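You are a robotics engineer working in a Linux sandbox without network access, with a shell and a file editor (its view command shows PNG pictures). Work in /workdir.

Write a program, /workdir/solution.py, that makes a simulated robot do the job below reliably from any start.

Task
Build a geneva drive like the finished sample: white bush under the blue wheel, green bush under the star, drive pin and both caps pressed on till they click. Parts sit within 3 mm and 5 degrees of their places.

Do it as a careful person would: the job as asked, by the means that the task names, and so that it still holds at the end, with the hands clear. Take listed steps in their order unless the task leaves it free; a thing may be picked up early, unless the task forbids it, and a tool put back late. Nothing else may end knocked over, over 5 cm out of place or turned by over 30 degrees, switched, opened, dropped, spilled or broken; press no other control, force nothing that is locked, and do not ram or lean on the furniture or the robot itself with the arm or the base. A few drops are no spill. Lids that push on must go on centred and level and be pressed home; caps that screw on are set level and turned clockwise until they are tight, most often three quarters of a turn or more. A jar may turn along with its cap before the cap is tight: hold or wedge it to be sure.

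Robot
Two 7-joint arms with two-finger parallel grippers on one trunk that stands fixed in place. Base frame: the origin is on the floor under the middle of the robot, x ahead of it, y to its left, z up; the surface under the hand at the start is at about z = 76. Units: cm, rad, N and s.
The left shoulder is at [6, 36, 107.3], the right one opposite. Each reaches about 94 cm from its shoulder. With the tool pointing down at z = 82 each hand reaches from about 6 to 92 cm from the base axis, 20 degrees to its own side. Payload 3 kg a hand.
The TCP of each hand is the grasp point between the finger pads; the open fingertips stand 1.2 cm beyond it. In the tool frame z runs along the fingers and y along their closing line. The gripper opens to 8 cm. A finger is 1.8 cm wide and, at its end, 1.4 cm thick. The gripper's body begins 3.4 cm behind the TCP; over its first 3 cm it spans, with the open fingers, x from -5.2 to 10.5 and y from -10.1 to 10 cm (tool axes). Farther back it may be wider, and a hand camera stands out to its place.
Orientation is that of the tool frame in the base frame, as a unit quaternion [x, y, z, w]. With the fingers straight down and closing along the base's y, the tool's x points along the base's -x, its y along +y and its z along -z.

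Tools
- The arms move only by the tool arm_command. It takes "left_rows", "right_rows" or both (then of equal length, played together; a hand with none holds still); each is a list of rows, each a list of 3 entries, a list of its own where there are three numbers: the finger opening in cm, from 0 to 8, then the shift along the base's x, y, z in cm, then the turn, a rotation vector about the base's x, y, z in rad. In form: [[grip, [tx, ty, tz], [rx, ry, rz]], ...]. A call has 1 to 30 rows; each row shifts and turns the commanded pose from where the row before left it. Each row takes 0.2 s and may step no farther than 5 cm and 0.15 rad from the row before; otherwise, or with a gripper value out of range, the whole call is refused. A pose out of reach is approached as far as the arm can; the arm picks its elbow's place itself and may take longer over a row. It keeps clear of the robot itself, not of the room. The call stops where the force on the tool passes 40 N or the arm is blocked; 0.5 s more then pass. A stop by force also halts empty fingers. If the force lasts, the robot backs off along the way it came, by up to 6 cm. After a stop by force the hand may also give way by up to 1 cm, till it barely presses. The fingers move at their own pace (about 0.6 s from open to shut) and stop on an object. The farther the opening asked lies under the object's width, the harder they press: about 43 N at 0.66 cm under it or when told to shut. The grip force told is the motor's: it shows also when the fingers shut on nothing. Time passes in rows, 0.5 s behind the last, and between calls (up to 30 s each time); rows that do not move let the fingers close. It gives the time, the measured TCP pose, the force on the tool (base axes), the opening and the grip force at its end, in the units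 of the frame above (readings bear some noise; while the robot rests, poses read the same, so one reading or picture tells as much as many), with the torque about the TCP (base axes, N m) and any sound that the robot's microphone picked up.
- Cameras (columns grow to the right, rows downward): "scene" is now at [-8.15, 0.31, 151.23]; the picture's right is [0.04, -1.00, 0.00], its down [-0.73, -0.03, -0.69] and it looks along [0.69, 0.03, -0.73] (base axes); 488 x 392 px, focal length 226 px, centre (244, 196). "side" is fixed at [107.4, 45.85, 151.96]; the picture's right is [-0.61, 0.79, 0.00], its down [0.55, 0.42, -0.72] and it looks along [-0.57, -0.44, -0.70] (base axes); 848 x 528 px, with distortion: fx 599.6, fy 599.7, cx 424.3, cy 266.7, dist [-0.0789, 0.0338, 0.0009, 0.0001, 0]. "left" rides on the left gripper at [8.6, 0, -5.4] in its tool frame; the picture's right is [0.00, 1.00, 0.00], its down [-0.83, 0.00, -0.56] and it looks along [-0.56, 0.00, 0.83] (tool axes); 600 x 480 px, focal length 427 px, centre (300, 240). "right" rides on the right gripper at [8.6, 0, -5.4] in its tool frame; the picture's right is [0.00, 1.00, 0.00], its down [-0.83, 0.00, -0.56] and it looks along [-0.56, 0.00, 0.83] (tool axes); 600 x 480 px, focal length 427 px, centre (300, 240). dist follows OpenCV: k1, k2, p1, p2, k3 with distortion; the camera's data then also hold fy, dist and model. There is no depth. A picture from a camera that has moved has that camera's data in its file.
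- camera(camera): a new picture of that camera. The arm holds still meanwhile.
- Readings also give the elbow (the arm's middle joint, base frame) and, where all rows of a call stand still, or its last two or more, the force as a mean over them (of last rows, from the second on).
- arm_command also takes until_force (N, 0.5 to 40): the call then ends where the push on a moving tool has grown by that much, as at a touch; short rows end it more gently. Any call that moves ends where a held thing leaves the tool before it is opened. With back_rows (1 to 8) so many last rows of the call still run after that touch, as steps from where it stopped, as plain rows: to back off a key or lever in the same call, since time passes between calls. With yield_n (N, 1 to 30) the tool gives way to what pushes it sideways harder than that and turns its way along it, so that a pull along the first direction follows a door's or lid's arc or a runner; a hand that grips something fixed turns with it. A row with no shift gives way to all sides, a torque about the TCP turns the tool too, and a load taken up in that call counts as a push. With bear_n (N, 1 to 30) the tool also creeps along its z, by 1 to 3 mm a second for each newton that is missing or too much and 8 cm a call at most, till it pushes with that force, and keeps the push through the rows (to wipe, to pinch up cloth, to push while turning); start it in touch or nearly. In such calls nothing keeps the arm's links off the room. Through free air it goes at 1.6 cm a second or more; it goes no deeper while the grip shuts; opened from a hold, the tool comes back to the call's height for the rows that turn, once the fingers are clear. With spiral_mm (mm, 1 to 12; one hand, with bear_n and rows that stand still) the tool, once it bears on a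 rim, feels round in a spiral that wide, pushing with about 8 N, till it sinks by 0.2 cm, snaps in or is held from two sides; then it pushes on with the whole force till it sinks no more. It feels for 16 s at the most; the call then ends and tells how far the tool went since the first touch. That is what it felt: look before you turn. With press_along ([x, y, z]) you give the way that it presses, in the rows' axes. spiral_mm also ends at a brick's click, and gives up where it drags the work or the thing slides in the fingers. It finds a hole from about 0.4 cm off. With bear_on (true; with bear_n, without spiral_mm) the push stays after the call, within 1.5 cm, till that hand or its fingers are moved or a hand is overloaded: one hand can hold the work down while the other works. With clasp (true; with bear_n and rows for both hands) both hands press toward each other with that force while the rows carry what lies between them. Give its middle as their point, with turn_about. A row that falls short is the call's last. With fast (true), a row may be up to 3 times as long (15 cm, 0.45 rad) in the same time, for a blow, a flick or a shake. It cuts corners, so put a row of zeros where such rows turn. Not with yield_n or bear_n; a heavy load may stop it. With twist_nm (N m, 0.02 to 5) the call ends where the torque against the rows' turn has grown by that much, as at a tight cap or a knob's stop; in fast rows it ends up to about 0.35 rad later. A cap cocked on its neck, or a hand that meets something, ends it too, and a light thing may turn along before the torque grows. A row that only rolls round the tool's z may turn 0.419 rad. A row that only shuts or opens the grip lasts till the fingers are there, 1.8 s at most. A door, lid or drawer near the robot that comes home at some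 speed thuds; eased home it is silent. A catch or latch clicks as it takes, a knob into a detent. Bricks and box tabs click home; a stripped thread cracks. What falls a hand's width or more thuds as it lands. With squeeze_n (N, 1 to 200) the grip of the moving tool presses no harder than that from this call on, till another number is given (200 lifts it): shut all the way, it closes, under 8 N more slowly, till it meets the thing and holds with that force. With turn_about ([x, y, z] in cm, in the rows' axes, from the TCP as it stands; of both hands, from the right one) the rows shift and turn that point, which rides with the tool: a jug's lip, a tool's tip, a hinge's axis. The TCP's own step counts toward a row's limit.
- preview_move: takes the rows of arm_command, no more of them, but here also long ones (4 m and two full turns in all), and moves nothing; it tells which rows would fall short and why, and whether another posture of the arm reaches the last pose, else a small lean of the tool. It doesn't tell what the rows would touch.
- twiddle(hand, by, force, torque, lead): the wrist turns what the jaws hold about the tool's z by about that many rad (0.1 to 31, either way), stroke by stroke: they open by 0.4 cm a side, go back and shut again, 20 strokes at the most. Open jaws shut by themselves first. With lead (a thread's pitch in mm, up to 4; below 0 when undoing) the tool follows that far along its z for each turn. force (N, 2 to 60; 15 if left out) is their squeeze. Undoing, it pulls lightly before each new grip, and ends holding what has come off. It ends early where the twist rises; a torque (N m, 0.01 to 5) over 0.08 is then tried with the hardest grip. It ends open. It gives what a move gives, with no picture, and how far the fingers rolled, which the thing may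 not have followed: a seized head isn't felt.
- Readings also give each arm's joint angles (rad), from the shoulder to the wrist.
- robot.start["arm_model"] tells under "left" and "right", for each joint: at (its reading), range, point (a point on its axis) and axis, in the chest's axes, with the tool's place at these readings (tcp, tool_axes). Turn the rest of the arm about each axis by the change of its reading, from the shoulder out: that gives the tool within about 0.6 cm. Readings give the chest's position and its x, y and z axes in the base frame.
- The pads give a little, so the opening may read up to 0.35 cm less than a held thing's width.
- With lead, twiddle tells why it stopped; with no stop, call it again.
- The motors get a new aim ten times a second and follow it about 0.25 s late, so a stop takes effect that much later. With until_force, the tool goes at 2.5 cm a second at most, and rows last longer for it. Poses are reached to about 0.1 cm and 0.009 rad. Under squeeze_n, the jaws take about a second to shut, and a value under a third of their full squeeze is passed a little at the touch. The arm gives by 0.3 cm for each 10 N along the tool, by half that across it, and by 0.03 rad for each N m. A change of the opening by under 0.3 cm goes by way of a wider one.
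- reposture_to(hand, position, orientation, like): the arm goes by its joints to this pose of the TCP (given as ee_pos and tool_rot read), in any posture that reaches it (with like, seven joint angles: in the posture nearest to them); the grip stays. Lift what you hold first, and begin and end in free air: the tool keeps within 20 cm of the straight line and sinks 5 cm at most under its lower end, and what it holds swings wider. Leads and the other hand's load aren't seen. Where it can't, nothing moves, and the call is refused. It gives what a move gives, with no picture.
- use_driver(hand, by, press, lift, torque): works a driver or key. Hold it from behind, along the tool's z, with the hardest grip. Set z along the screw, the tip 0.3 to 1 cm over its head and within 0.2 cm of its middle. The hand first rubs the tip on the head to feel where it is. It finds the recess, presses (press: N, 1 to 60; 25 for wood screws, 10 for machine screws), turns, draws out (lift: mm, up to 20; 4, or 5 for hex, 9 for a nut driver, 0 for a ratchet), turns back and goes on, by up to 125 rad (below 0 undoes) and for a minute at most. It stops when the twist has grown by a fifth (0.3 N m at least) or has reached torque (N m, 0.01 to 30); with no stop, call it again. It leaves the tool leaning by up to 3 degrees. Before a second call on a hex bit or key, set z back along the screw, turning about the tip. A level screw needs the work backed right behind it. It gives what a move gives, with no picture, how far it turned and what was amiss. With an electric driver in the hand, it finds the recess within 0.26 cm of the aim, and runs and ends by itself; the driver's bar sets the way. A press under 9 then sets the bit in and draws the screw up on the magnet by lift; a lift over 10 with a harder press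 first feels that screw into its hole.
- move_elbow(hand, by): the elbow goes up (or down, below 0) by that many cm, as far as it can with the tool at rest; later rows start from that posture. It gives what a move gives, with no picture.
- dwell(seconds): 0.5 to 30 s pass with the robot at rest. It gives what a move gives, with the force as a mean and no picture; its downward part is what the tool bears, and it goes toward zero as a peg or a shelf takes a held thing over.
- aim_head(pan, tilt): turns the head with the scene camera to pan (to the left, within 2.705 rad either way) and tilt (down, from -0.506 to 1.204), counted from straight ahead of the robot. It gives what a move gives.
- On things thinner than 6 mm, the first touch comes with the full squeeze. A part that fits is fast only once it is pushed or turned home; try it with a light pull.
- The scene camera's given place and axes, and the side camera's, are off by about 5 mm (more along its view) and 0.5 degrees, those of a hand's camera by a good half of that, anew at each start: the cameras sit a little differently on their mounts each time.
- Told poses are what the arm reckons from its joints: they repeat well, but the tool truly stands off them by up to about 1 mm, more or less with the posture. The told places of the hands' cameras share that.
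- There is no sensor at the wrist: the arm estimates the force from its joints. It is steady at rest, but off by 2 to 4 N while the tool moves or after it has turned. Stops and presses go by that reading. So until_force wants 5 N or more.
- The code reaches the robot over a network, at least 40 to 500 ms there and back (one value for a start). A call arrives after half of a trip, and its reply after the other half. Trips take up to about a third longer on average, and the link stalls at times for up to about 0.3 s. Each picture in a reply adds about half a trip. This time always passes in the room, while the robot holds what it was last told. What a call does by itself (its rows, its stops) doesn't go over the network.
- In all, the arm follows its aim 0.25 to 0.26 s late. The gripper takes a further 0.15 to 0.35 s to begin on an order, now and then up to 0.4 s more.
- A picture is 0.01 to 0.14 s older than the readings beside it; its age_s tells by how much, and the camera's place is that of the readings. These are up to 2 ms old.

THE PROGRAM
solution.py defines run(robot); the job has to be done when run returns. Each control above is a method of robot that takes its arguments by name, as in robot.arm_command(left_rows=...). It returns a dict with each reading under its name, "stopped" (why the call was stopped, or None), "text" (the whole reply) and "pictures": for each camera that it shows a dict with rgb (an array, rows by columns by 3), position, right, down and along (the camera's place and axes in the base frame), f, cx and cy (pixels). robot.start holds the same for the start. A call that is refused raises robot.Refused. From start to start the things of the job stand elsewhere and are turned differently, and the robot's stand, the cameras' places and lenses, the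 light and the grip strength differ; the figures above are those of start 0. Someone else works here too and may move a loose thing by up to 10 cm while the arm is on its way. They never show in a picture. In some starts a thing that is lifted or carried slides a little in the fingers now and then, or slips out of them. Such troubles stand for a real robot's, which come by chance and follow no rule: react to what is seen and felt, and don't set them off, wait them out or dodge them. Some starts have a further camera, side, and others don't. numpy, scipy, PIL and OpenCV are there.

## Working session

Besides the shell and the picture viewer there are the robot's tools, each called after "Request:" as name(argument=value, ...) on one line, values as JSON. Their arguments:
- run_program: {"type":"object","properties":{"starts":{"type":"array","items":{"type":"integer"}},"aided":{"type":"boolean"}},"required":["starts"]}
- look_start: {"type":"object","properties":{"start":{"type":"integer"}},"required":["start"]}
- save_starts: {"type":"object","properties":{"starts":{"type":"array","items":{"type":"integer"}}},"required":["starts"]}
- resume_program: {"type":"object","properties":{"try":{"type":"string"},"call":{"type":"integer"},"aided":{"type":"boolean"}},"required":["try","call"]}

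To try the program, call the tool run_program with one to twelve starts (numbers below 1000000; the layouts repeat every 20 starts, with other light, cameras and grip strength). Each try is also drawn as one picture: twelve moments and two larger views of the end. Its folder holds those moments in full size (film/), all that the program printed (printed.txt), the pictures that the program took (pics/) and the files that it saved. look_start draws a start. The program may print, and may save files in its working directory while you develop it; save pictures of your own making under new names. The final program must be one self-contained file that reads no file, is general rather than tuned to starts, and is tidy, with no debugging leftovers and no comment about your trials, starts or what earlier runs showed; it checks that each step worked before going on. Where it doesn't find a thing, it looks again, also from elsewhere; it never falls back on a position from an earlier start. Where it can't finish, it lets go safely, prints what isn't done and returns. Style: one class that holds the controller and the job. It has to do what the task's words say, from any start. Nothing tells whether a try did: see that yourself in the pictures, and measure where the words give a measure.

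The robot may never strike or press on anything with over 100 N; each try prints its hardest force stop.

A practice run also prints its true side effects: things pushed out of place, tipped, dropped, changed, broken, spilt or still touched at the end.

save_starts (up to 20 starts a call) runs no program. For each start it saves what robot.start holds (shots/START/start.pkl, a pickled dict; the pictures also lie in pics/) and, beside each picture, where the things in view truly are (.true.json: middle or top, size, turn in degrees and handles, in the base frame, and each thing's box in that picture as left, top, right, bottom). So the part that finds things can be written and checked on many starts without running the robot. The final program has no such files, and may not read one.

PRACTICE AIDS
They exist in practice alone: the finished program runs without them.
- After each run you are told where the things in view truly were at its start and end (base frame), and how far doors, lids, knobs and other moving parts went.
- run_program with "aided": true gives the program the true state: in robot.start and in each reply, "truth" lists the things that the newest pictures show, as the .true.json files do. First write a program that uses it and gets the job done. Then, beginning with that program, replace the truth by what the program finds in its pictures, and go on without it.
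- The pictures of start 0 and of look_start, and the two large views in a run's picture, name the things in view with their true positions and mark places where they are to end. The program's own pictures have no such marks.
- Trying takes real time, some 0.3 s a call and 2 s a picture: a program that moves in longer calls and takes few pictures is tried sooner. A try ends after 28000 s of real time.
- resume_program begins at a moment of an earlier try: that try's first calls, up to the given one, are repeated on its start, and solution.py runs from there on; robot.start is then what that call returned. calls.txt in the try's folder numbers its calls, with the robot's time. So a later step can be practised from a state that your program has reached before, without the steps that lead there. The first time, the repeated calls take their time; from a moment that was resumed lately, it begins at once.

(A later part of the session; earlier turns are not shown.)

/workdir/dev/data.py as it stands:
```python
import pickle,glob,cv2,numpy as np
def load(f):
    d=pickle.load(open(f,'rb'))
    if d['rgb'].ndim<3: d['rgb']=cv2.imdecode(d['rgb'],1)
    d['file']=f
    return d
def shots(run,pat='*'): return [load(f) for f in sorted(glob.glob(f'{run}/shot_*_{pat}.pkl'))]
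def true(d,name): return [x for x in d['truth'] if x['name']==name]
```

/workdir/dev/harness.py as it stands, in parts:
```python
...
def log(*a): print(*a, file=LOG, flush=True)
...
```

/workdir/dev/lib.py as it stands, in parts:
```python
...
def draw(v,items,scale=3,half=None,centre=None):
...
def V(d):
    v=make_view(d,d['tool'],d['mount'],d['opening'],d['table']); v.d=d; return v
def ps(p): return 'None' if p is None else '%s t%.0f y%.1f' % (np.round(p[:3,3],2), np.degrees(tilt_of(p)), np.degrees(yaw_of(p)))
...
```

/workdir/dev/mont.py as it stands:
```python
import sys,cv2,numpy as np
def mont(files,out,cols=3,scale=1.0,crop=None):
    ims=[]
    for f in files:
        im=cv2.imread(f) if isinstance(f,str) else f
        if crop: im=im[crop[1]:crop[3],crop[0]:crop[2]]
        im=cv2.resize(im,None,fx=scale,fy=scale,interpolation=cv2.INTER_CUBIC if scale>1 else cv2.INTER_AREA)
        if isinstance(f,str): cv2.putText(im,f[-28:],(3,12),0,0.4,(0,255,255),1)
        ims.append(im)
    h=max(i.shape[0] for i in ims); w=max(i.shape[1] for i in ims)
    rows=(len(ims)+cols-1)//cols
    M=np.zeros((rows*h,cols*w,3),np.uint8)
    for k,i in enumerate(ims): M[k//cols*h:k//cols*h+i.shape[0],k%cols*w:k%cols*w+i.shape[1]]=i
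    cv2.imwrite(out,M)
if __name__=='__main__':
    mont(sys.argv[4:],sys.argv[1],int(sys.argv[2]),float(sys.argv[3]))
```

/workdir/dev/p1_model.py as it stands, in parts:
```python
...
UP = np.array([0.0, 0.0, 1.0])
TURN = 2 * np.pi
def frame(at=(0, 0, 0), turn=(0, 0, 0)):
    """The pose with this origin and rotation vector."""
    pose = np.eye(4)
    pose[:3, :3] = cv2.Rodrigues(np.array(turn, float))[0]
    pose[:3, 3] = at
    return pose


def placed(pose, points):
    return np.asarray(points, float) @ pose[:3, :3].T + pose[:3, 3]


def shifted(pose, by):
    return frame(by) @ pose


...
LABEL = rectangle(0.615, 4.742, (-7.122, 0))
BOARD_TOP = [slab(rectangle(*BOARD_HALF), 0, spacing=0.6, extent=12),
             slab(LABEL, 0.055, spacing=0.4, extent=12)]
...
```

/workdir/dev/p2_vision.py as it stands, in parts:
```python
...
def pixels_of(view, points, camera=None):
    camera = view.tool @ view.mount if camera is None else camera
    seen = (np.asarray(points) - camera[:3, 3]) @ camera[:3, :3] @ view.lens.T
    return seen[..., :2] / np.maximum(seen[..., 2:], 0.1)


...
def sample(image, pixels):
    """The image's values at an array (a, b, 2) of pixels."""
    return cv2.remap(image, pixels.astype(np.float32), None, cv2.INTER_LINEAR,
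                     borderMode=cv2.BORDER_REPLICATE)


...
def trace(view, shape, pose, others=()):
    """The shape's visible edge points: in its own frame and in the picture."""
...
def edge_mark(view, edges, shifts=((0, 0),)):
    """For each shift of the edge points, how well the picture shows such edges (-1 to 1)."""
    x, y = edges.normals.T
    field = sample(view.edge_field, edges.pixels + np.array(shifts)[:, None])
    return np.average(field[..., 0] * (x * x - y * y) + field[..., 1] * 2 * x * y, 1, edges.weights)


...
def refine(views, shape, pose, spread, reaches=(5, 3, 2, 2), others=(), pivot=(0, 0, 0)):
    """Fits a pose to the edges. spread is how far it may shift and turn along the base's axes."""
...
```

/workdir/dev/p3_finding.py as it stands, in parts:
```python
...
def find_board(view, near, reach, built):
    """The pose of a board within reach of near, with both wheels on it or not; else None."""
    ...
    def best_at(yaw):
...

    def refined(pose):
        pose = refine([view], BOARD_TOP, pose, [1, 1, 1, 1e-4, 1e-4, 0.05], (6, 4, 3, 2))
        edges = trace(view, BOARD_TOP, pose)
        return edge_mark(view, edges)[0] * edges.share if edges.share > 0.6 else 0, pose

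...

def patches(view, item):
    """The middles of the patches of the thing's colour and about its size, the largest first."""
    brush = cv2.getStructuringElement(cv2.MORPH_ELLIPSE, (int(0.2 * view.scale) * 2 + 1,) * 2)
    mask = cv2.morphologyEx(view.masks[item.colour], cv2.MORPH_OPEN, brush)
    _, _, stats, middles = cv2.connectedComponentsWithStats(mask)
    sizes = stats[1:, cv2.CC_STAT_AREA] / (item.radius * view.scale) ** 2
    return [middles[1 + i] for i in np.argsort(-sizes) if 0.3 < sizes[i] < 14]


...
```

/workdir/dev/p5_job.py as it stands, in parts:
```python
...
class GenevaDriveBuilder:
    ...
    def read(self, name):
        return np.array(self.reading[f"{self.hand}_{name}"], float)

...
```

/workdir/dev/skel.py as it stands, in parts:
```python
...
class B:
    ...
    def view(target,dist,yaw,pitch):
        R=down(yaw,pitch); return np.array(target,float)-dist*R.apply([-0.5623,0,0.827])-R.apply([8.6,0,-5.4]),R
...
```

Request:
run_program(starts=[10,12,13,14,15,16], aided=true)

```text
start 10: the program ran to its end; ended at 137 s after 54 calls; force stops 0; side effects: none; picture: runs/008_start10/film.png
truly, at the start (base frame, cm): short bush middle [50.8, 22.0, 76.5], turned 164.0 degrees; long bush middle [49.2, 0.5, 77.0], turned -131.0 degrees; drive wheel middle [50.7, -12.2, 77.5], turned -70.0 degrees; star wheel middle [70.0, -13.4, 77.0], turned 112.0 degrees; drive pin middle [60.4, 23.0, 78.2], turned -16.0 degrees; shaft cap middle [65.4, 24.6, 76.7], turned 18.0 degrees; shaft cap middle [64.7, 30.9, 76.7], turned -3.0 degrees; finished geneva sample middle [65.5, 47.0, 79.8], turned -90.0 degrees; brake lever middle [86.0, 38.6, 90.0], turned to 0.0 degrees (shut 0.0, open -35.0); pin rest middle [71.0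, 27.0, 76.7], turned -90.0 degrees; geneva drive board middle [65.0, 7.0, 79.5], turned -90.0 degrees
truly, at the end (base frame, cm): short bush middle [60.9, 11.3, 79.2], turned 13.0 degrees; long bush middle [49.2, 0.5, 77.0], turned -131.0 degrees; drive wheel middle [50.7, -12.2, 77.5], turned -70.0 degrees; star wheel middle [70.0, -13.4, 77.0], turned 112.0 degrees; drive pin middle [60.4, 23.0, 78.2], turned -16.0 degrees; shaft cap middle [65.4, 24.6, 76.7], turned 18.0 degrees; shaft cap middle [64.7, 30.9, 76.7], turned -3.0 degrees; finished geneva sample middle [65.5, 47.0, 79.8], turned -90.0 degrees; pin rest middle [71.0, 27.0, 76.7], turned -90.0 degrees
truly, parts that move: brake lever turns from 0 (shut) to -35 (open) degrees: 0 at the start, 0 to 0 on the way, 0 at the end
Stopped: the white bush lies where no hand can take it. Not done: white bush, blue wheel, green bush, star, drive pin, wheel's cap, star's cap.

start 12: the program ran to its end; ended at 494 s after 233 calls; force stops 0; side effects: none; picture: runs/008_start12/film.png
truly, at the start (base frame, cm): short bush middle [51.0, 10.3, 76.5], turned -34.0 degrees; long bush middle [36.5, 14.7, 77.0], turned 51.0 degrees; drive wheel middle [44.0, -30.8, 77.5], turned -25.0 degrees; star wheel middle [60.4, -29.0, 77.0], turned -96.0 degrees; drive pin middle [38.4, 8.1, 78.2], turned 19.0 degrees; shaft cap middle [41.7, -3.6, 76.7], turned -66.0 degrees; shaft cap middle [45.4, 13.2, 76.7], turned -109.0 degrees; finished geneva sample middle [55.5, 32.0, 79.8], turned -90.0 degrees; brake lever middle [76.0, 23.6, 90.0], turned to 0.0 degrees (shut 0.0, open -35.0); pin rest middle [61.0, 12.0, 76.7], turned -90.0 degrees; geneva drive board middle [55.0, -8.0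, 79.5], turned -90.0 degrees; model carrier middle [77.1, -4.8, 80.5], turned -91.0 degrees; hand wheel middle [89.8, 34.4, 96.7], turned to -0.0 degrees (shut 0.0, open 360.0)
truly, at the end (base frame, cm): short bush middle [55.8, -3.5, 78.6], turned -44.0 degrees; long bush middle [55.9, -10.5, 79.1], turned 51.0 degrees; drive wheel middle [55.8, -3.5, 80.5], turned 88.0 degrees; star wheel middle [55.8, -10.5, 81.0], turned -90.0 degrees; drive pin middle [55.9, 0.0, 81.4], turned -1.0 degrees; shaft cap middle [55.8, -3.5, 82.9], turned 163.0 degrees; shaft cap middle [55.8, -10.5, 82.9], turned -162.0 degrees; finished geneva sample middle [55.5, 32.0, 79.8], turned -90.0 degrees; brake lever middle [76.0, 23.6, 90.0], turned to 0.0 degrees (shut 0.0, open -35.0)
truly, parts that move: brake lever turns from 0 (shut) to -35 (open) degrees: 0 at the start, 0 to 0 on the way, 0 at the end; hand wheel turns from 0 (shut) to 360 (open) degrees: -0 at the start, -0 to -0 on the way, -0 at the end

start 13: the program ran to its end; ended at 558 s after 256 calls; force stops 1, the hardest at 40 N; side effects: none; picture: runs/008_start13/film.png
truly, at the start (base frame, cm): short bush middle [62.4, -17.7, 76.5], turned -55.0 degrees; long bush middle [67.4, 18.4, 77.0], turned 157.0 degrees; drive wheel middle [59.7, -26.0, 77.5], turned -171.0 degrees; star wheel middle [74.9, -24.9, 77.0], turned 154.0 degrees; drive pin middle [59.7, 12.6, 78.2], turned 27.0 degrees; shaft cap middle [53.5, 9.7, 76.7], turned -173.0 degrees; shaft cap middle [58.7, -1.5, 76.7], turned 83.0 degrees; geneva drive board middle [70.0, -3.0, 79.5], turned -90.0 degrees; pin rest middle [76.0, 17.0, 76.7], turned -90.0 degrees; finished geneva sample middle [70.5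, 37.0, 79.8], turned -90.0 degrees; brake lever middle [91.0, 28.6, 90.0], turned to 0.0 degrees (shut 0.0, open -35.0)
truly, at the end (base frame, cm): short bush middle [70.9, 1.4, 78.6], turned 53.0 degrees; long bush middle [70.8, -5.6, 79.1], turned 127.0 degrees; drive wheel middle [70.8, 1.4, 80.5], turned 91.0 degrees; star wheel middle [70.8, -5.6, 81.0], turned 150.0 degrees; drive pin middle [70.8, 4.9, 81.4], turned 17.0 degrees; shaft cap middle [70.8, -5.6, 82.9], turned 167.0 degrees; shaft cap middle [70.8, 1.4, 82.9], turned 63.0 degrees; finished geneva sample middle [70.5, 37.0, 79.8], turned -90.0 degrees
truly, parts that move: brake lever turns from 0 (shut) to -35 (open) degrees: 0 at the start, 0 to 0 on the way, 0 at the end

start 14: the program ran to its end; ended at 789 s after 319 calls; force stops 0; side effects: none; picture: runs/008_start14/film.png
truly, at the start (base frame, cm): short bush middle [44.4, 14.5, 76.5], turned 11.0 degrees; long bush middle [60.1, 23.5, 77.0], turned -57.0 degrees; drive wheel middle [40.6, 0.7, 77.5], turned -13.0 degrees; star wheel middle [66.1, -18.5, 77.0], turned -95.0 degrees; drive pin middle [51.8, 23.5, 78.2], turned 142.0 degrees; shaft cap middle [52.5, 16.2, 76.7], turned -5.0 degrees; shaft cap middle [46.9, 21.6, 76.7], turned 53.0 degrees; geneva drive board middle [60.0, 2.0, 79.5], turned -90.0 degrees; model carrier middle [82.1, 5.2, 80.5], turned -91.0 degrees; printed hatch middle [95.8, -1.5, 78.4], turned -90.0 degrees; finished geneva sample middle [60.5, 42.0, 79.8], turned -90.0 degrees; misprinted bracket middle [93.5, 4.0, 78.4], turned -90.0 degrees; pin rest middle [66.0, 22.0, 76.7], turned -90.0 degrees; hardboard base middle [92.5, 7.0, 76.9], turned -90.0 degrees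; model railcar middle [97.3, -26.8, 80.2], turned -93.0 degrees; printed link middle [95.5, 12.5, 78.5], turned -55.0 degrees
truly, at the end (base frame, cm): short bush middle [60.9, 6.5, 78.6], turned -74.0 degrees; long bush middle [60.9, -0.5, 79.1], turned -84.0 degrees; drive wheel middle [60.9, 6.5, 80.5], turned 90.0 degrees; star wheel middle [60.9, -0.5, 81.0], turned -90.0 degrees; drive pin middle [60.9, 10.0, 81.4], turned 126.0 degrees; shaft cap middle [60.9, 6.5, 82.9], turned -16.0 degrees; shaft cap middle [60.9, -0.5, 82.9], turned 32.0 degrees; finished geneva sample middle [60.5, 42.0, 79.8], turned -90.0 degrees; pin rest middle [66.0, 22.0, 76.7], turned -90.0 degrees

start 15: the program ran to its end; ended at 380 s after 115 calls; force stops 0; side effects: none; picture: runs/008_start15/film.png
truly, at the start (base frame, cm): short bush middle [48.4, -0.7, 76.5], turned 170.0 degrees; long bush middle [49.1, 25.3, 77.0], turned -77.0 degrees; drive wheel middle [50.8, -22.4, 77.5], turned 6.0 degrees; star wheel middle [67.0, -25.3, 77.0], turned -70.0 degrees; drive pin middle [53.5, -9.6, 78.2], turned 124.0 degrees; shaft cap middle [53.8, 15.6, 76.7], turned -34.0 degrees; shaft cap middle [64.5, 14.5, 76.7], turned 34.0 degrees; pin rest middle [71.0, 17.0, 76.7], turned -90.0 degrees; finished geneva sample middle [65.5, 37.0, 79.8], turned -90.0 degrees; brake lever middle [86.0, 28.6, 90.0], turned to 0.0 degrees (shut 0.0, open -35.0); geneva drive board middle [65.0, -3.0, 79.5], turned -90.0 degrees
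truly, at the end (base frame, cm): short bush middle [48.4, -0.7, 76.5], turned 170.0 degrees; long bush middle [49.1, 25.3, 77.0], turned -77.0 degrees; drive wheel middle [50.8, -22.4, 77.5], turned 6.0 degrees; star wheel middle [67.0, -25.3, 77.0], turned -70.0 degrees; drive pin middle [53.5, -9.6, 78.2], turned 124.0 degrees; shaft cap middle [53.8, 15.6, 76.7], turned -34.0 degrees; shaft cap middle [64.5, 14.5, 76.7], turned 34.0 degrees; finished geneva sample middle [65.5, 37.0, 79.8], turned -90.0 degrees
truly, parts that move: brake lever turns from 0 (shut) to -35 (open) degrees: 0 at the start, 0 to 0 on the way, 0 at the end; hand wheel turns from 0 (shut) to 360 (open) degrees: -0 at the start, -0 to -0 on the way, -0 at the end
Stopped: the white bush isn't to be seen. Not done: white bush, blue wheel, green bush, star, drive pin, wheel's cap, star's cap.

start 16: the program ran to its end; ended at 1023 s after 432 calls; force stops 4, the hardest at 46 N; side effects: none; picture: runs/008_start16/film.png
truly, at the start (base frame, cm): short bush middle [49.9, 3.3, 76.5], turned 168.0 degrees; long bush middle [49.7, -10.1, 77.0], turned 32.0 degrees; drive wheel middle [53.9, -24.7, 77.5], turned -69.0 degrees; star wheel middle [69.1, -25.5, 77.0], turned 105.0 degrees; drive pin middle [48.0, -4.5, 78.2], turned -84.0 degrees; shaft cap middle [72.6, 10.9, 76.7], turned -110.0 degrees; shaft cap middle [58.8, 14.7, 76.7], turned -127.0 degrees; pin rest middle [71.0, 17.0, 76.7], turned -90.0 degrees; finished geneva sample middle [65.5, 37.0, 79.8], turned -90.0 degrees; geneva drive board middle [65.0, -3.0, 79.5], turned -90.0 degrees; model carrier middle [87.1, 0.2, 80.5], turned -91.0 degrees; printed link middle [100.5, 7.5,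 78.5], turned -55.0 degrees; hardboard base middle [97.5, 2.0, 76.9], turned -90.0 degrees
truly, at the end (base frame, cm): short bush middle [66.3, 1.4, 78.6], turned -77.0 degrees; long bush middle [66.4, -5.6, 79.1], turned 94.0 degrees; drive wheel middle [66.2, 1.4, 80.5], turned 98.0 degrees; star wheel middle [66.3, -5.6, 81.0], turned 151.0 degrees; drive pin middle [65.9, 4.8, 81.4], turned -80.0 degrees; shaft cap middle [47.3, 0.6, 76.9], turned -179.0 degrees; shaft cap middle [58.8, 14.7, 76.7], turned -127.0 degrees; finished geneva sample middle [65.5, 37.0, 79.8], turned -90.0 degrees; pin rest middle [71.0, 17.0, 76.7], turned -90.0 degrees; geneva drive board middle [65.5, -3.1, 79.5], turned -89.0 degrees
Stopped: the wheel's cap doesn't go on. Not done: wheel's cap, star's cap.
```

```bash
cd /workdir/runs; cat > ../dev/short.sh <<'E'
#!/bin/bash
# condensed log: only what concerns trouble
grep -v -E "^cal|^   [a-z]|snap|pin_hole|turn_crank|inspect" $1/log.txt | awk '/DROP|search|False|set_down|push_home|Trace|left the tool/{n=7} n>0{print; n--}' | cut -c1-${2:-170}
E
chmod +x ../dev/short.sh; for s in 10 15 16; do echo == $s; ../dev/short.sh 008_start$s; done
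```

```text
== 10
DROP white bush #42 [65.78 11.45 85.77]
 #53 t122 l search  [60.75 11.78 79.14] t90 y44.7 err [-0.04 -0.01 -0.06] tt90 L [0.2, 0.22]
plan white bush 0.1s []
plan white bush 0.1s []
plan white bush 0.0s []
plan white bush 0.0s []
plan white bush 0.1s []
plan white bush 0.2s []
== 15
== 16
 #50 t130 l search  [44.76 -3.65 76.03] t0 y117.5 err [-0.04  0.05  0.03] tt0 L [0.49, 0.78]
 #50 t130 l pick False [44.76 -3.65 76.03] t0 y117.5 err [-0.04  0.05  0.03] tt0 L []
plan white bush 3.1s ['r 4.4 lean 0.20 drop 0.6', 'l 4.5 lean 0.20 drop 0.6']
 #59 t157 r pick True [44.82 -3.7  76.  ] t0 y117.6 err [0.02 0.   0.  ] tt0 hold [ 0.02 -0.    0.89] w 2.11 f 24 L [0.22, 0.8]
DROP white bush #60 [56.8  -0.71 86.34]
 #71 t188 r search  [48.21  1.79 76.01] t0 y123.9 err [ 0.01 -0.01  0.01] tt180 L [0.77, 0.77]
plan white bush 2.9s ['l 4.0 lean 0.00 drop 0.6', 'r 4.0 lean 0.00 drop 0.6']
 #80 t214 l pick True [48.15  2.03 76.03] t0 y124.0 err [-0.05  0.23  0.03] tt180 hold [0.14 0.   0.79] w 2.08 f 24 L [0.23, 0.8]
 #82 t219 l check_hold True [65.81  1.56 84.26] t0 y130.2 err [-0.09  0.16 -0.04] tt180 hold [0.14 0.   0.8 ] L [0.81, 0.79]
 #85 t225 l insert True off [-0.02  0.08  0.68] L []
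 #88 t228 l find_on_seat 0.06 [65.84  1.54 77.97] t0 y-0.1 err [-0.06  0.04 -0.13] tt180 off [ 0.   0.  -0.1] L [0.56]
plan blue wheel 0.8s ['r 0.6 lean 0.00 drop 0', 'r 1.0 lean 0.10 drop 0']
DROP blue wheel #97 [65.93  1.6  87.64]
 #108 t284 r search  [64.44 -1.25 80.8 ] t38 y91.4 err [-0.03 -0.03 -0.07] tt39 yerr -2.6 L [0.85, 0.85]
plan blue wheel 0.8s ['l 1.8 lean 0.10 drop 0', 'l 1.9 lean 0.20 drop 0']
 #116 t309 l pick True [64.41 -1.12 80.81] t39 y91.6 err [ 0.04  0.1  -0.06] tt39 yerr -2.4 hold [-0.03 -0.03  0.97] w 1.53 f 25 L [0.0, 0.8]
 #118 t314 l check_hold True [65.9   1.51 84.32] t0 y89.0 err [ 0.01  0.01 -0.13] tt1 yerr -1.0 hold [-0.03 -0.03  0.95] L [0.83, 0.85]
 #121 t319 l insert True off [0.06 0.02 0.03] L []
 #124 t323 l find_on_seat 0.11 [65.84  1.54 78.92] t0 y89.2 err [-0.06  0.04 -0.13] tt0 yerr -1.8 off [ 0.01  0.   -0.16] L [0.73]
plan green bush 3.2s ['r 1.0 lean 0.00 drop 0.6', 'l 1.0 lean 0.00 drop 0.6']
DROP green bush #133 [61.79 -6.66 86.69]
 #144 t376 r search  [54.38 -8.46 76.01] t0 y2.3 err [-0.02 -0.06  0.01] tt0 L [0.88, 0.88]
plan green bush 3.4s ['r 1.0 lean 0.00 drop 0.6', 'l 1.0 lean 0.00 drop 0.6']
 #152 t396 r pick True [54.3  -8.45 76.  ] t0 y2.2 err [-0.11 -0.05  0.  ] tt0 hold [ 0.05 -0.    0.74] w 2.13 f 24 L [0.0, 0.91]
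 #154 t401 r check_hold True [65.84 -5.58 84.24] t0 y59.8 err [ 0.04 -0.08 -0.06] tt0 hold [ 0.05 -0.    0.76] L [0.81, 0.81]
 #157 t406 r insert True off [0.   0.01 0.54] L []
 #160 t410 r find_on_seat 0.04 [65.83 -5.55 78.14] t0 y-0.0 err [-0.07 -0.05  0.04] tt0 off [ 0.01 -0.    0.08] L [0.68]
plan star 1.8s ['r 0.1 lean 0.00 drop 0', 'r 0.5 lean 0.10 drop 0']
    #168 426.4 {} [68.38, -21.42, 86.84] F [0.0, 1.0, -0.3] w 0.0  row 8 (right hand): the held thing left the tool; the commanded 
 #178 t451 r search  [ 69.09 -25.48  76.01] t0 y17.2 err [-0.01  0.02 -0.04] tt0 yerr 0.2 L [0.87, 0.87]
plan star 1.8s ['r 0.1 lean 0.00 drop 0', 'r 0.5 lean 0.10 drop 0']
 #185 t469 r pick True [ 69.03 -25.46  76.  ] t0 y17.3 err [-0.07  0.04 -0.05] tt0 yerr 0.3 hold [ 0.01 -0.    0.63] w 2.13 f 24 L [0.0, 0.88]
 #187 t474 r check_hold True [65.81 -5.58 84.34] t0 y59.6 err [ 0.01 -0.09 -0.01] tt0 yerr 0.6 hold [ 0.01 -0.    0.64] L [0.87, 0.88]
 #190 t479 r insert True off [0.05 0.03 0.03] L []
 #193 t483 r find_on_seat 0.04 [65.83 -5.56 80.13] t0 y-0.2 err [-0.07 -0.06  0.08] tt0 yerr -0.2 off [ 0.01 -0.01  0.07] L [0.84]
plan drive pin 1.3s ['r 0.2 lean 0.00 drop 0', 'l 0.2 lean 0.00 drop 0']
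DROP wheel's cap #218 [65.9   1.31 86.4 ]
 #229 t561 l search  [68.18  4.68 81.29] t180 y-2.7 err [-0.02 -0.02 -0.04] tt0 L [0.88, 0.78]
plan wheel's cap 0.8s []
plan wheel's cap 0.3s []
plan wheel's cap 0.8s []
plan wheel's cap 0.3s ['l 5.5 lean 0.80 drop 0']
plan wheel's cap 1.3s ['l 7.6 lean 2.40 drop 0.3', 'l 10.2 lean 2.70 drop 0.3']
    #235 578.6 {'until_force': 11} [68.83, 5.41, 83.71] F [0.7, 1.4, 1.9] w 3.02  row 5 (left hand): the force on the tool changed by as much as w
 #246 t604 l search  [67.99  4.82 81.29] t180 y10.2 err [-0.01  0.02 -0.04] tt1 L [0.87, 0.75]
 #246 t604 l pick False [67.99  4.82 81.29] t180 y10.2 err [-0.01  0.02 -0.04] tt1 L []
plan wheel's cap 0.8s []
plan wheel's cap 0.3s []
plan wheel's cap 0.8s []
plan wheel's cap 0.3s ['l 5.5 lean 0.80 drop 0']
plan wheel's cap 1.0s ['l 7.9 lean 2.40 drop 0.3', 'l 10.7 lean 2.70 drop 0.6']
 #254 t624 l pick True [67.93  4.78 81.29] t180 y145.8 err [-0.07 -0.02 -0.04] tt1 hold [0.01 0.03 1.3 ] w 1.72 f 24 L [0.14, 0.82]
    #255 630.2 {} [47.13, -0.48, 83.89] F [3.6, 0.7, -0.2] w 0.0  row 25 (left hand): the held thing left the tool; the commanded 
 #266 t662 r search  [ 45.33 -17.27  76.89] t90 y115.4 err [-0.04  0.01 -0.01] tt90 L [0.68, 0.57]
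 #266 t662 r set_down  [ 45.33 -17.27  76.89] t90 y115.4 err [-0.04  0.01 -0.01] tt90 L []
plan wheel's cap 0.3s ['l 6.7 lean 0.80 drop 0']
 #275 t685 l pick True [ 45.48 -17.11  76.89] t90 y114.9 err [ 0.    0.07 -0.21] tt90 hold [0.02 0.01 1.29] w 1.72 f 24 L [0.22, 0.77]
 #277 t690 l check_hold True [58.55 -5.17 86.8 ] t43 y-158.1 err [-0.14 -0.14 -0.17] tt135 hold [0.02 0.02 1.28] L [0.76, 0.79]
    #282 710.1 {'spiral_mm': 4, 'bear_n': 16, 'press_along': [0, 0, -1]} [57.54, -3.65, 80.04] F [0.7, 0.4, 1.4] w 1.7  row 30 (left hand): it sank and bears again, or is
      ['the left tool went since the first touch: [-0.7, -0.12, -0.69]', 'stopped in row 30 (left hand): it sank and bears again, or is held from two sides; the commanded
 #283 t710 l check_hold True [58.48 -4.24 78.43] t41 y-150.9 err [-0.09 -0.04 -0.12] tt137 hold [0.03 0.   1.3 ] L [0.65, 0.55]
 #302 t732 l search  [57.56 -2.53 80.57] t90 y-10.4 err [-0.61  1.66  1.77] tt180 L [0.57, 0.6]
plan wheel's cap 0.2s []
plan wheel's cap 0.0s []
plan wheel's cap 0.2s []
plan wheel's cap 0.3s ['l 5.5 lean 0.80 drop 0']
plan wheel's cap 2.4s ['l 1.3 lean 1.60 drop 0.6', 'r 1.4 lean 1.60 drop 0.6']
    preview left hand would fall short: row 1, 2, 3, 4, 5, 6, 7, 8, 9, 10, 11, 12, 13, 14, 15, 16, 17, 18, 19, 20, 21, 22, 23 (row 1: joint 3, 6 at its end (1 is at the s
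 #321 t775 r search  [59.15 -4.33 79.47] t180 y-26.1 err [ 0.25 -0.13 -0.06] tt180 L [0.41, 0.45]
 #321 t775 r pick False [59.15 -4.33 79.47] t180 y-26.1 err [ 0.25 -0.13 -0.06] tt180 L []
plan wheel's cap 0.9s []
plan wheel's cap 0.3s []
plan wheel's cap 0.9s []
plan wheel's cap 0.3s ['l 5.5 lean 0.80 drop 0']
plan wheel's cap 1.8s ['r 6.3 lean 2.70 drop 0.6', 'r 6.3 lean 2.60 drop 0.6']
    preview right hand would fall short: row 8, 9, 10, 11, 14, 15, 16, 17, 18, 19, 20, 21, 22, 23 (row 8: the arm would meet the other arm; short by 1.5 cm and 0.0 rad; n
 #353 t841 r search  [46.6  -1.07 77.06] t97 y17.7 err [ 0.02 -0.04  0.07] tt90 L [0.67, 0.67]
 #353 t841 r set_down  [46.6  -1.07 77.06] t97 y17.7 err [ 0.02 -0.04  0.07] tt90 L []
plan wheel's cap 0.3s []
plan wheel's cap 0.0s []
plan wheel's cap 0.3s []
plan wheel's cap 0.3s ['l 5.5 lean 0.80 drop 0']
plan wheel's cap 0.9s ['l 7.6 lean 0.90 drop 0.6', 'l 7.9 lean 2.40 drop 0.6']
    preview left hand would fall short: row 1, 2, 3, 4, 5, 6, 7, 8, 9, 10, 11, 12, 13, 14, 15, 16, 17, 18, 19, 20, 21, 22, 23, 24, 25 (row 1: joint 3, 6, 7 at its end (1 
 #378 t896 r search  [47.07 -0.05 76.9 ] t90 y17.5 err [-0.04 -0.02 -0.  ] tt90 L [0.61, 0.64]
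 #378 t896 r set_down  [47.07 -0.05 76.9 ] t90 y17.5 err [-0.04 -0.02 -0.  ] tt90 L []
plan wheel's cap 0.3s ['l 6.7 lean 0.80 drop 0']
    preview left hand would fall short: row 2, 3, 4, 5, 6, 7, 8, 9, 10, 11, 12, 13, 14, 15, 16, 17, 18, 19, 20, 21, 22, 23, 24 (row 2: joint 6, 7 at its end (1 is at the 
plan wheel's cap 0.0s []
plan wheel's cap 0.3s []
plan wheel's cap 0.3s ['l 5.5 lean 0.80 drop 0']
plan wheel's cap 0.9s ['l 7.6 lean 2.30 drop 0.6', 'l 8.1 lean 0.80 drop 0.6']
 #407 t958 r search  [47.17  1.19 76.9 ] t90 y-12.1 err [-0.01 -0.04 -0.  ] tt90 L [0.77, 0.7]
 #407 t958 r set_down  [47.17  1.19 76.9 ] t90 y-12.1 err [-0.01 -0.04 -0.  ] tt90 L []
plan wheel's cap 0.3s ['l 5.7 lean 0.80 drop 0']
    preview left hand would fall short: row 1, 2, 3, 4, 5, 6, 7, 8, 9, 10, 11, 12, 13, 14, 15, 16, 17, 18, 19, 20, 21, 22, 23, 24 (row 1: joint 6, 7 at its end (1 is at t
plan wheel's cap 0.0s []
plan wheel's cap 0.3s []
plan wheel's cap 0.3s ['l 5.5 lean 0.80 drop 0']
plan wheel's cap 1.9s ['r 3.7 lean 1.60 drop 0.6', 'l 3.7 lean 1.60 drop 0.6']
 #430 t1014 r search  [47.27 -0.15 76.89] t90 y24.8 err [-0.03 -0.02 -0.01] tt90 L [0.68, 0.69]
 #430 t1014 r set_down  [47.27 -0.15 76.89] t90 y24.8 err [-0.03 -0.02 -0.01] tt90 L []
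cpu 93.654493631
```

```bash
cd /workdir/dev; cat ../runs/008_start15/log.txt | cut -c1-200; cat > t9.py <<'E'
from lib import *
S=shots('../runs/008_start15','survey')[1:3]+shots('../runs/008_start15','search')[:4]
ims=[]
for d in S:
    v=V(d); im=d['rgb'][...,::-1].copy(); cs=cv2.findContours(v.masks['cream'],cv2.RETR_LIST,cv2.CHAIN_APPROX_NONE)[0]; cv2.drawContours(im,cs,-1,(255,0,255),1); ims.append(im)
mont(ims,'m.png',3,0.8)
E
python t9.py
```

```text
cal [64.99 -3.06 77.97] t0 y179.8 0.31 [ 8.1   0.09 -4.89]
cal [65.   -3.03 77.98] t0 y180.0 0.31 [ 8.61  0.31 -5.23]
cpu 49.815007882
```

View /workdir/dev/m.png

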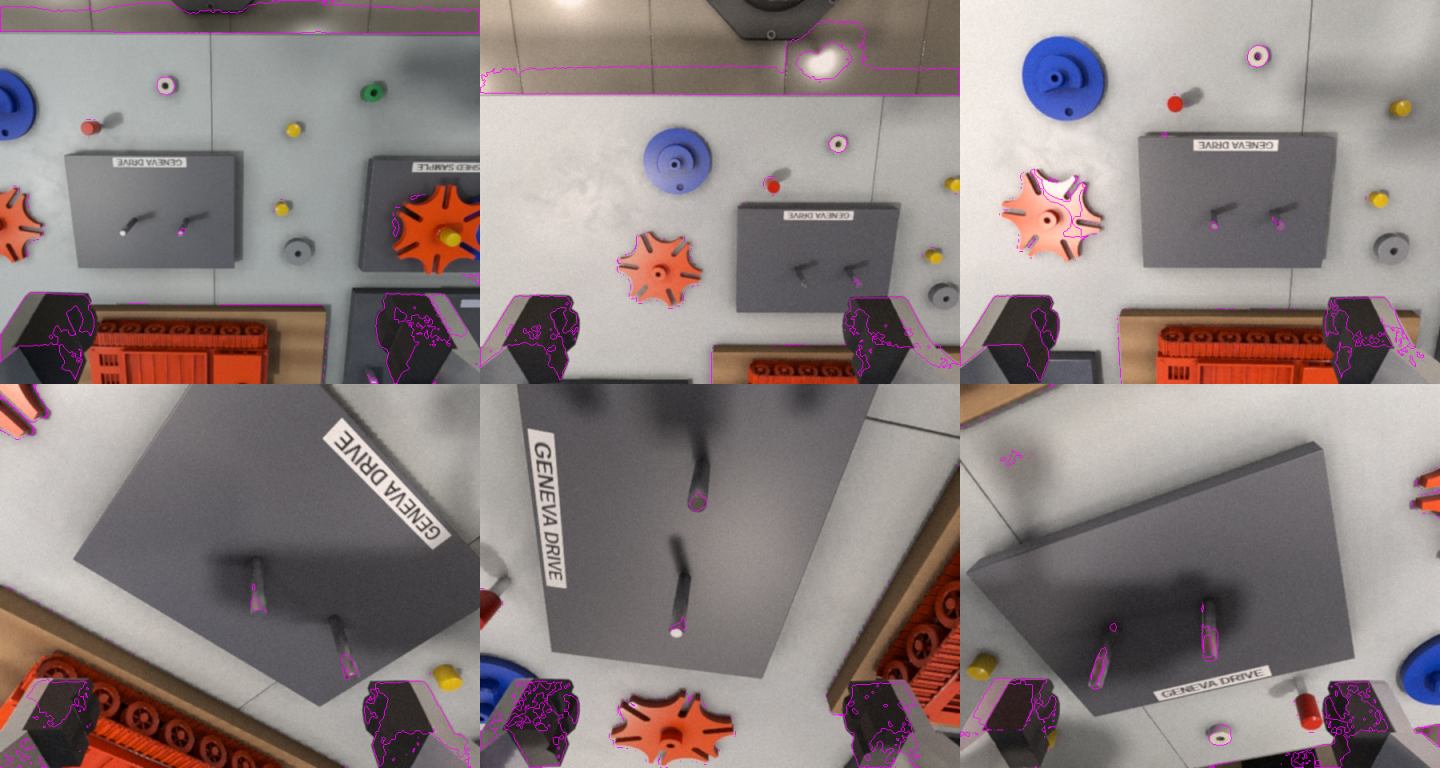

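```bash
cd /workdir/dev; cat > t9.py <<'E'
from lib import *
d=shots('../runs/008_start15','survey')[0]; v=V(d)
_b=best_of
def best_of(m):
    m=list(m)
    if len(m)==6: print([(round(a,2),ps(p)) for a,p in m])
    return _b(m)
p=find_board(v,(66,0,78),35,False); print(ps(p))
cv2.imwrite('m.png',draw(v,[(BOARD_TOP,p)],2))
E
python t9.py
```

```text
[63.98 -2.84 80.09] t0 y179.8
```

View /workdir/dev/m.png

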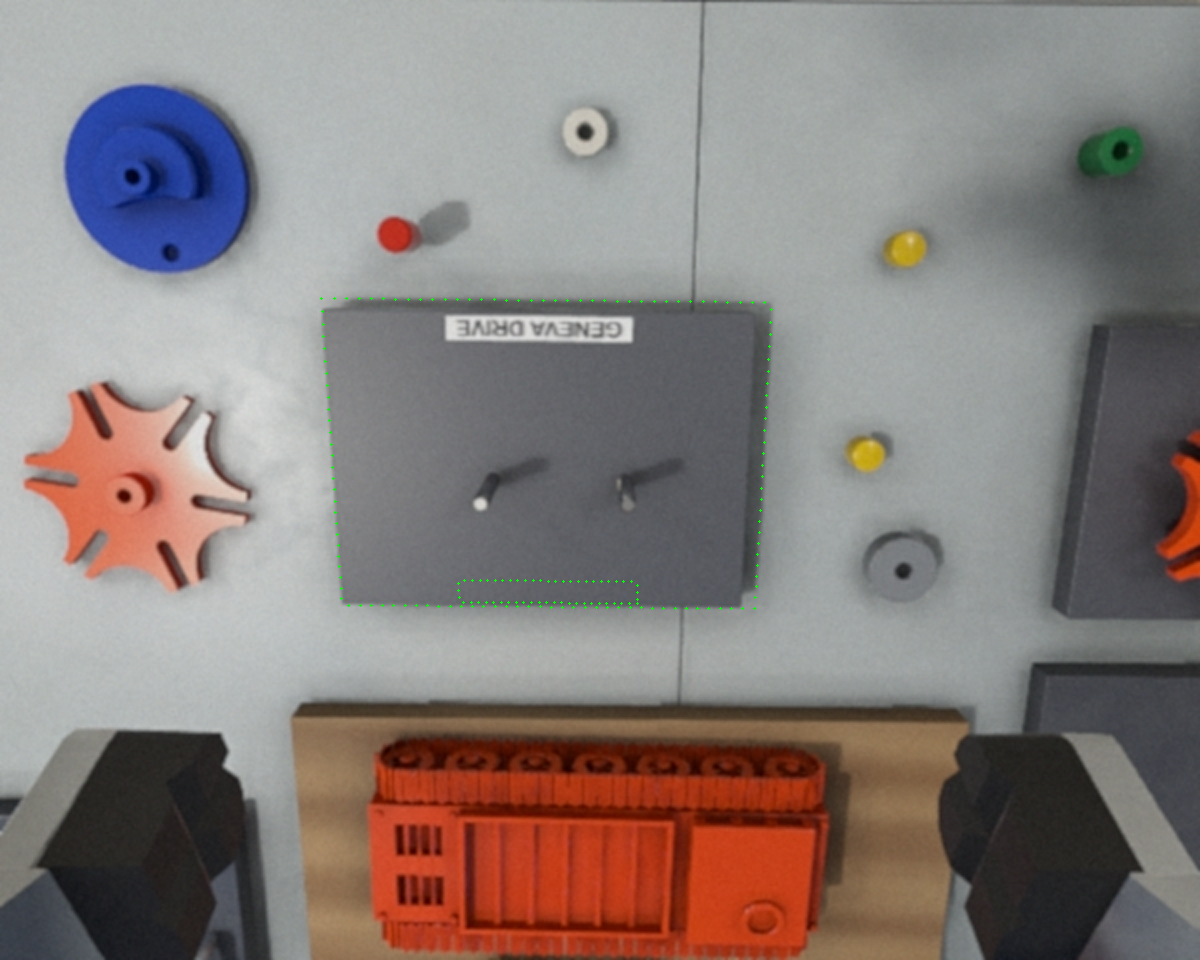

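```bash
cd /workdir/dev; python - <<'E'
s=open('p3_finding.py').read()
a=s.index("    def refined(pose):"); b=s.index("def patches(")
s=s[:a]+'''    def label_brightness(pose):
        x, y = np.meshgrid(np.arange(-8, -6, 0.2), np.arange(-9, 9, 0.2))
        tone = sample(view.tone, pixels_of(view, placed(pose, np.dstack([x, y, 0 * x])))).mean(2)
        on_label = (LABEL(x, y) < 0).any(1)
        return (tone[on_label].mean(0) - tone[~on_label].mean(0)).max()

    def refined(pose):
        pose = refine([view], BOARD_TOP, pose, [1, 1, 0.1, 1e-4, 1e-4, 0.05], (4, 3, 2))
        edges = trace(view, BOARD_TOP, pose)
        return edge_mark(view, edges)[0] * edges.share if edges.share > 0.6 else 0, pose

    rough = best_of(best_at(yaw) for yaw in np.arange(120) * TURN / 120)[1]
    rough = max(rough, rough @ frame(turn=UP * TURN / 2), key=label_brightness)
    mark, pose = best_of(refined(rough @ frame((x, y, 0))) for x, y in product((0, -0.6, 0.6), repeat=2))
    return pose if mark > (0.5 if built else 0.6) and label_brightness(pose) > 0.1 else None


'''+s[b:]
open('p3_finding.py','w').write(s)
E
cat > t10.py <<'E'
from lib import *
import sys
_b=best_of; M=[]
def best_of(m):
    m=list(m); r=_b(m); M.append(round(float(r[0]),2)); return r
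import lib; lib.best_of=best_of
for run in sorted(glob.glob('../runs/'+sys.argv[1])):
    S=shots(run,'survey')
    if len(S)<3: continue
    p=find_board(V(S[0]),(66,0,78),35,False); m=M[-1]
    b=S[2]['board']; q=find_board(V(S[2]),b[:3,3]+[0,30,0],35,True)
    print(run[8:],ps(None if p is None else shifted(p,-b[:3,3])),m,'|',ps(None if q is None else shifted(q,-b[:3,3])),M[-1])
E
python t10.py '00[5-9]*'
```

```text
005_start4 [-0.57  0.29 -0.12] t0 y-0.0 0.94 | [ 0.47 40.12 -0.01] t0 y-0.1 0.79
005_start5 [-0.35  0.   -0.16] t0 y0.2 0.7 | [ 0.38 40.05  0.07] t0 y0.2 0.73
007_start17 [-0.05  0.05 -0.17] t0 y-0.2 0.95 | [ 0.51 39.89  0.09] t0 y0.1 0.88
007_start4 [-0.6   0.31 -0.12] t0 y-0.0 0.95 | [ 0.49 40.06  0.01] t0 y-0.1 0.8
007_start6 [-0.41  0.44 -0.13] t0 y-0.2 0.92 | [ 0.47 39.95  0.08] t0 y-0.0 0.77
007_start7 [-0.05 -0.7   0.09] t0 y-0.1 0.88 | [ 0.54 40.11 -0.04] t0 y-0.3 0.77
007_start8 [ 0.36  0.04 -0.07] t0 y-0.3 0.87 | [ 0.46 40.11 -0.01] t0 y-0.1 0.68
007_start9 [ 0.21 -0.15 -0.18] t0 y-0.1 0.9 | [ 0.43 40.08  0.02] t0 y-0.0 0.73
008_start10 [-0.01 -0.13  0.19] t0 y-0.1 0.86 | [ 0.49 39.92  0.09] t0 y0.0 0.82
008_start12 [-0.59  0.17  0.1 ] t0 y-0.6 0.81 | [ 0.58 39.94  0.09] t0 y-0.1 0.86
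008_start13 [-0.26 -0.05 -0.31] t0 y-0.3 0.91 | [ 0.54 40.04 -0.07] t0 y-0.1 0.78
008_start14 [0.32 0.05 0.14] t0 y0.1 0.9 | [ 0.52 39.83  0.06] t0 y0.1 0.85
008_start15 [-0.34 -0.37  0.22] t0 y-0.2 0.84 | None 0.0
008_start16 [-0.33 -0.25 -0.03] t0 y0.1 0.87 | [ 0.46 39.84  0.13] t0 y-0.1 0.85
```

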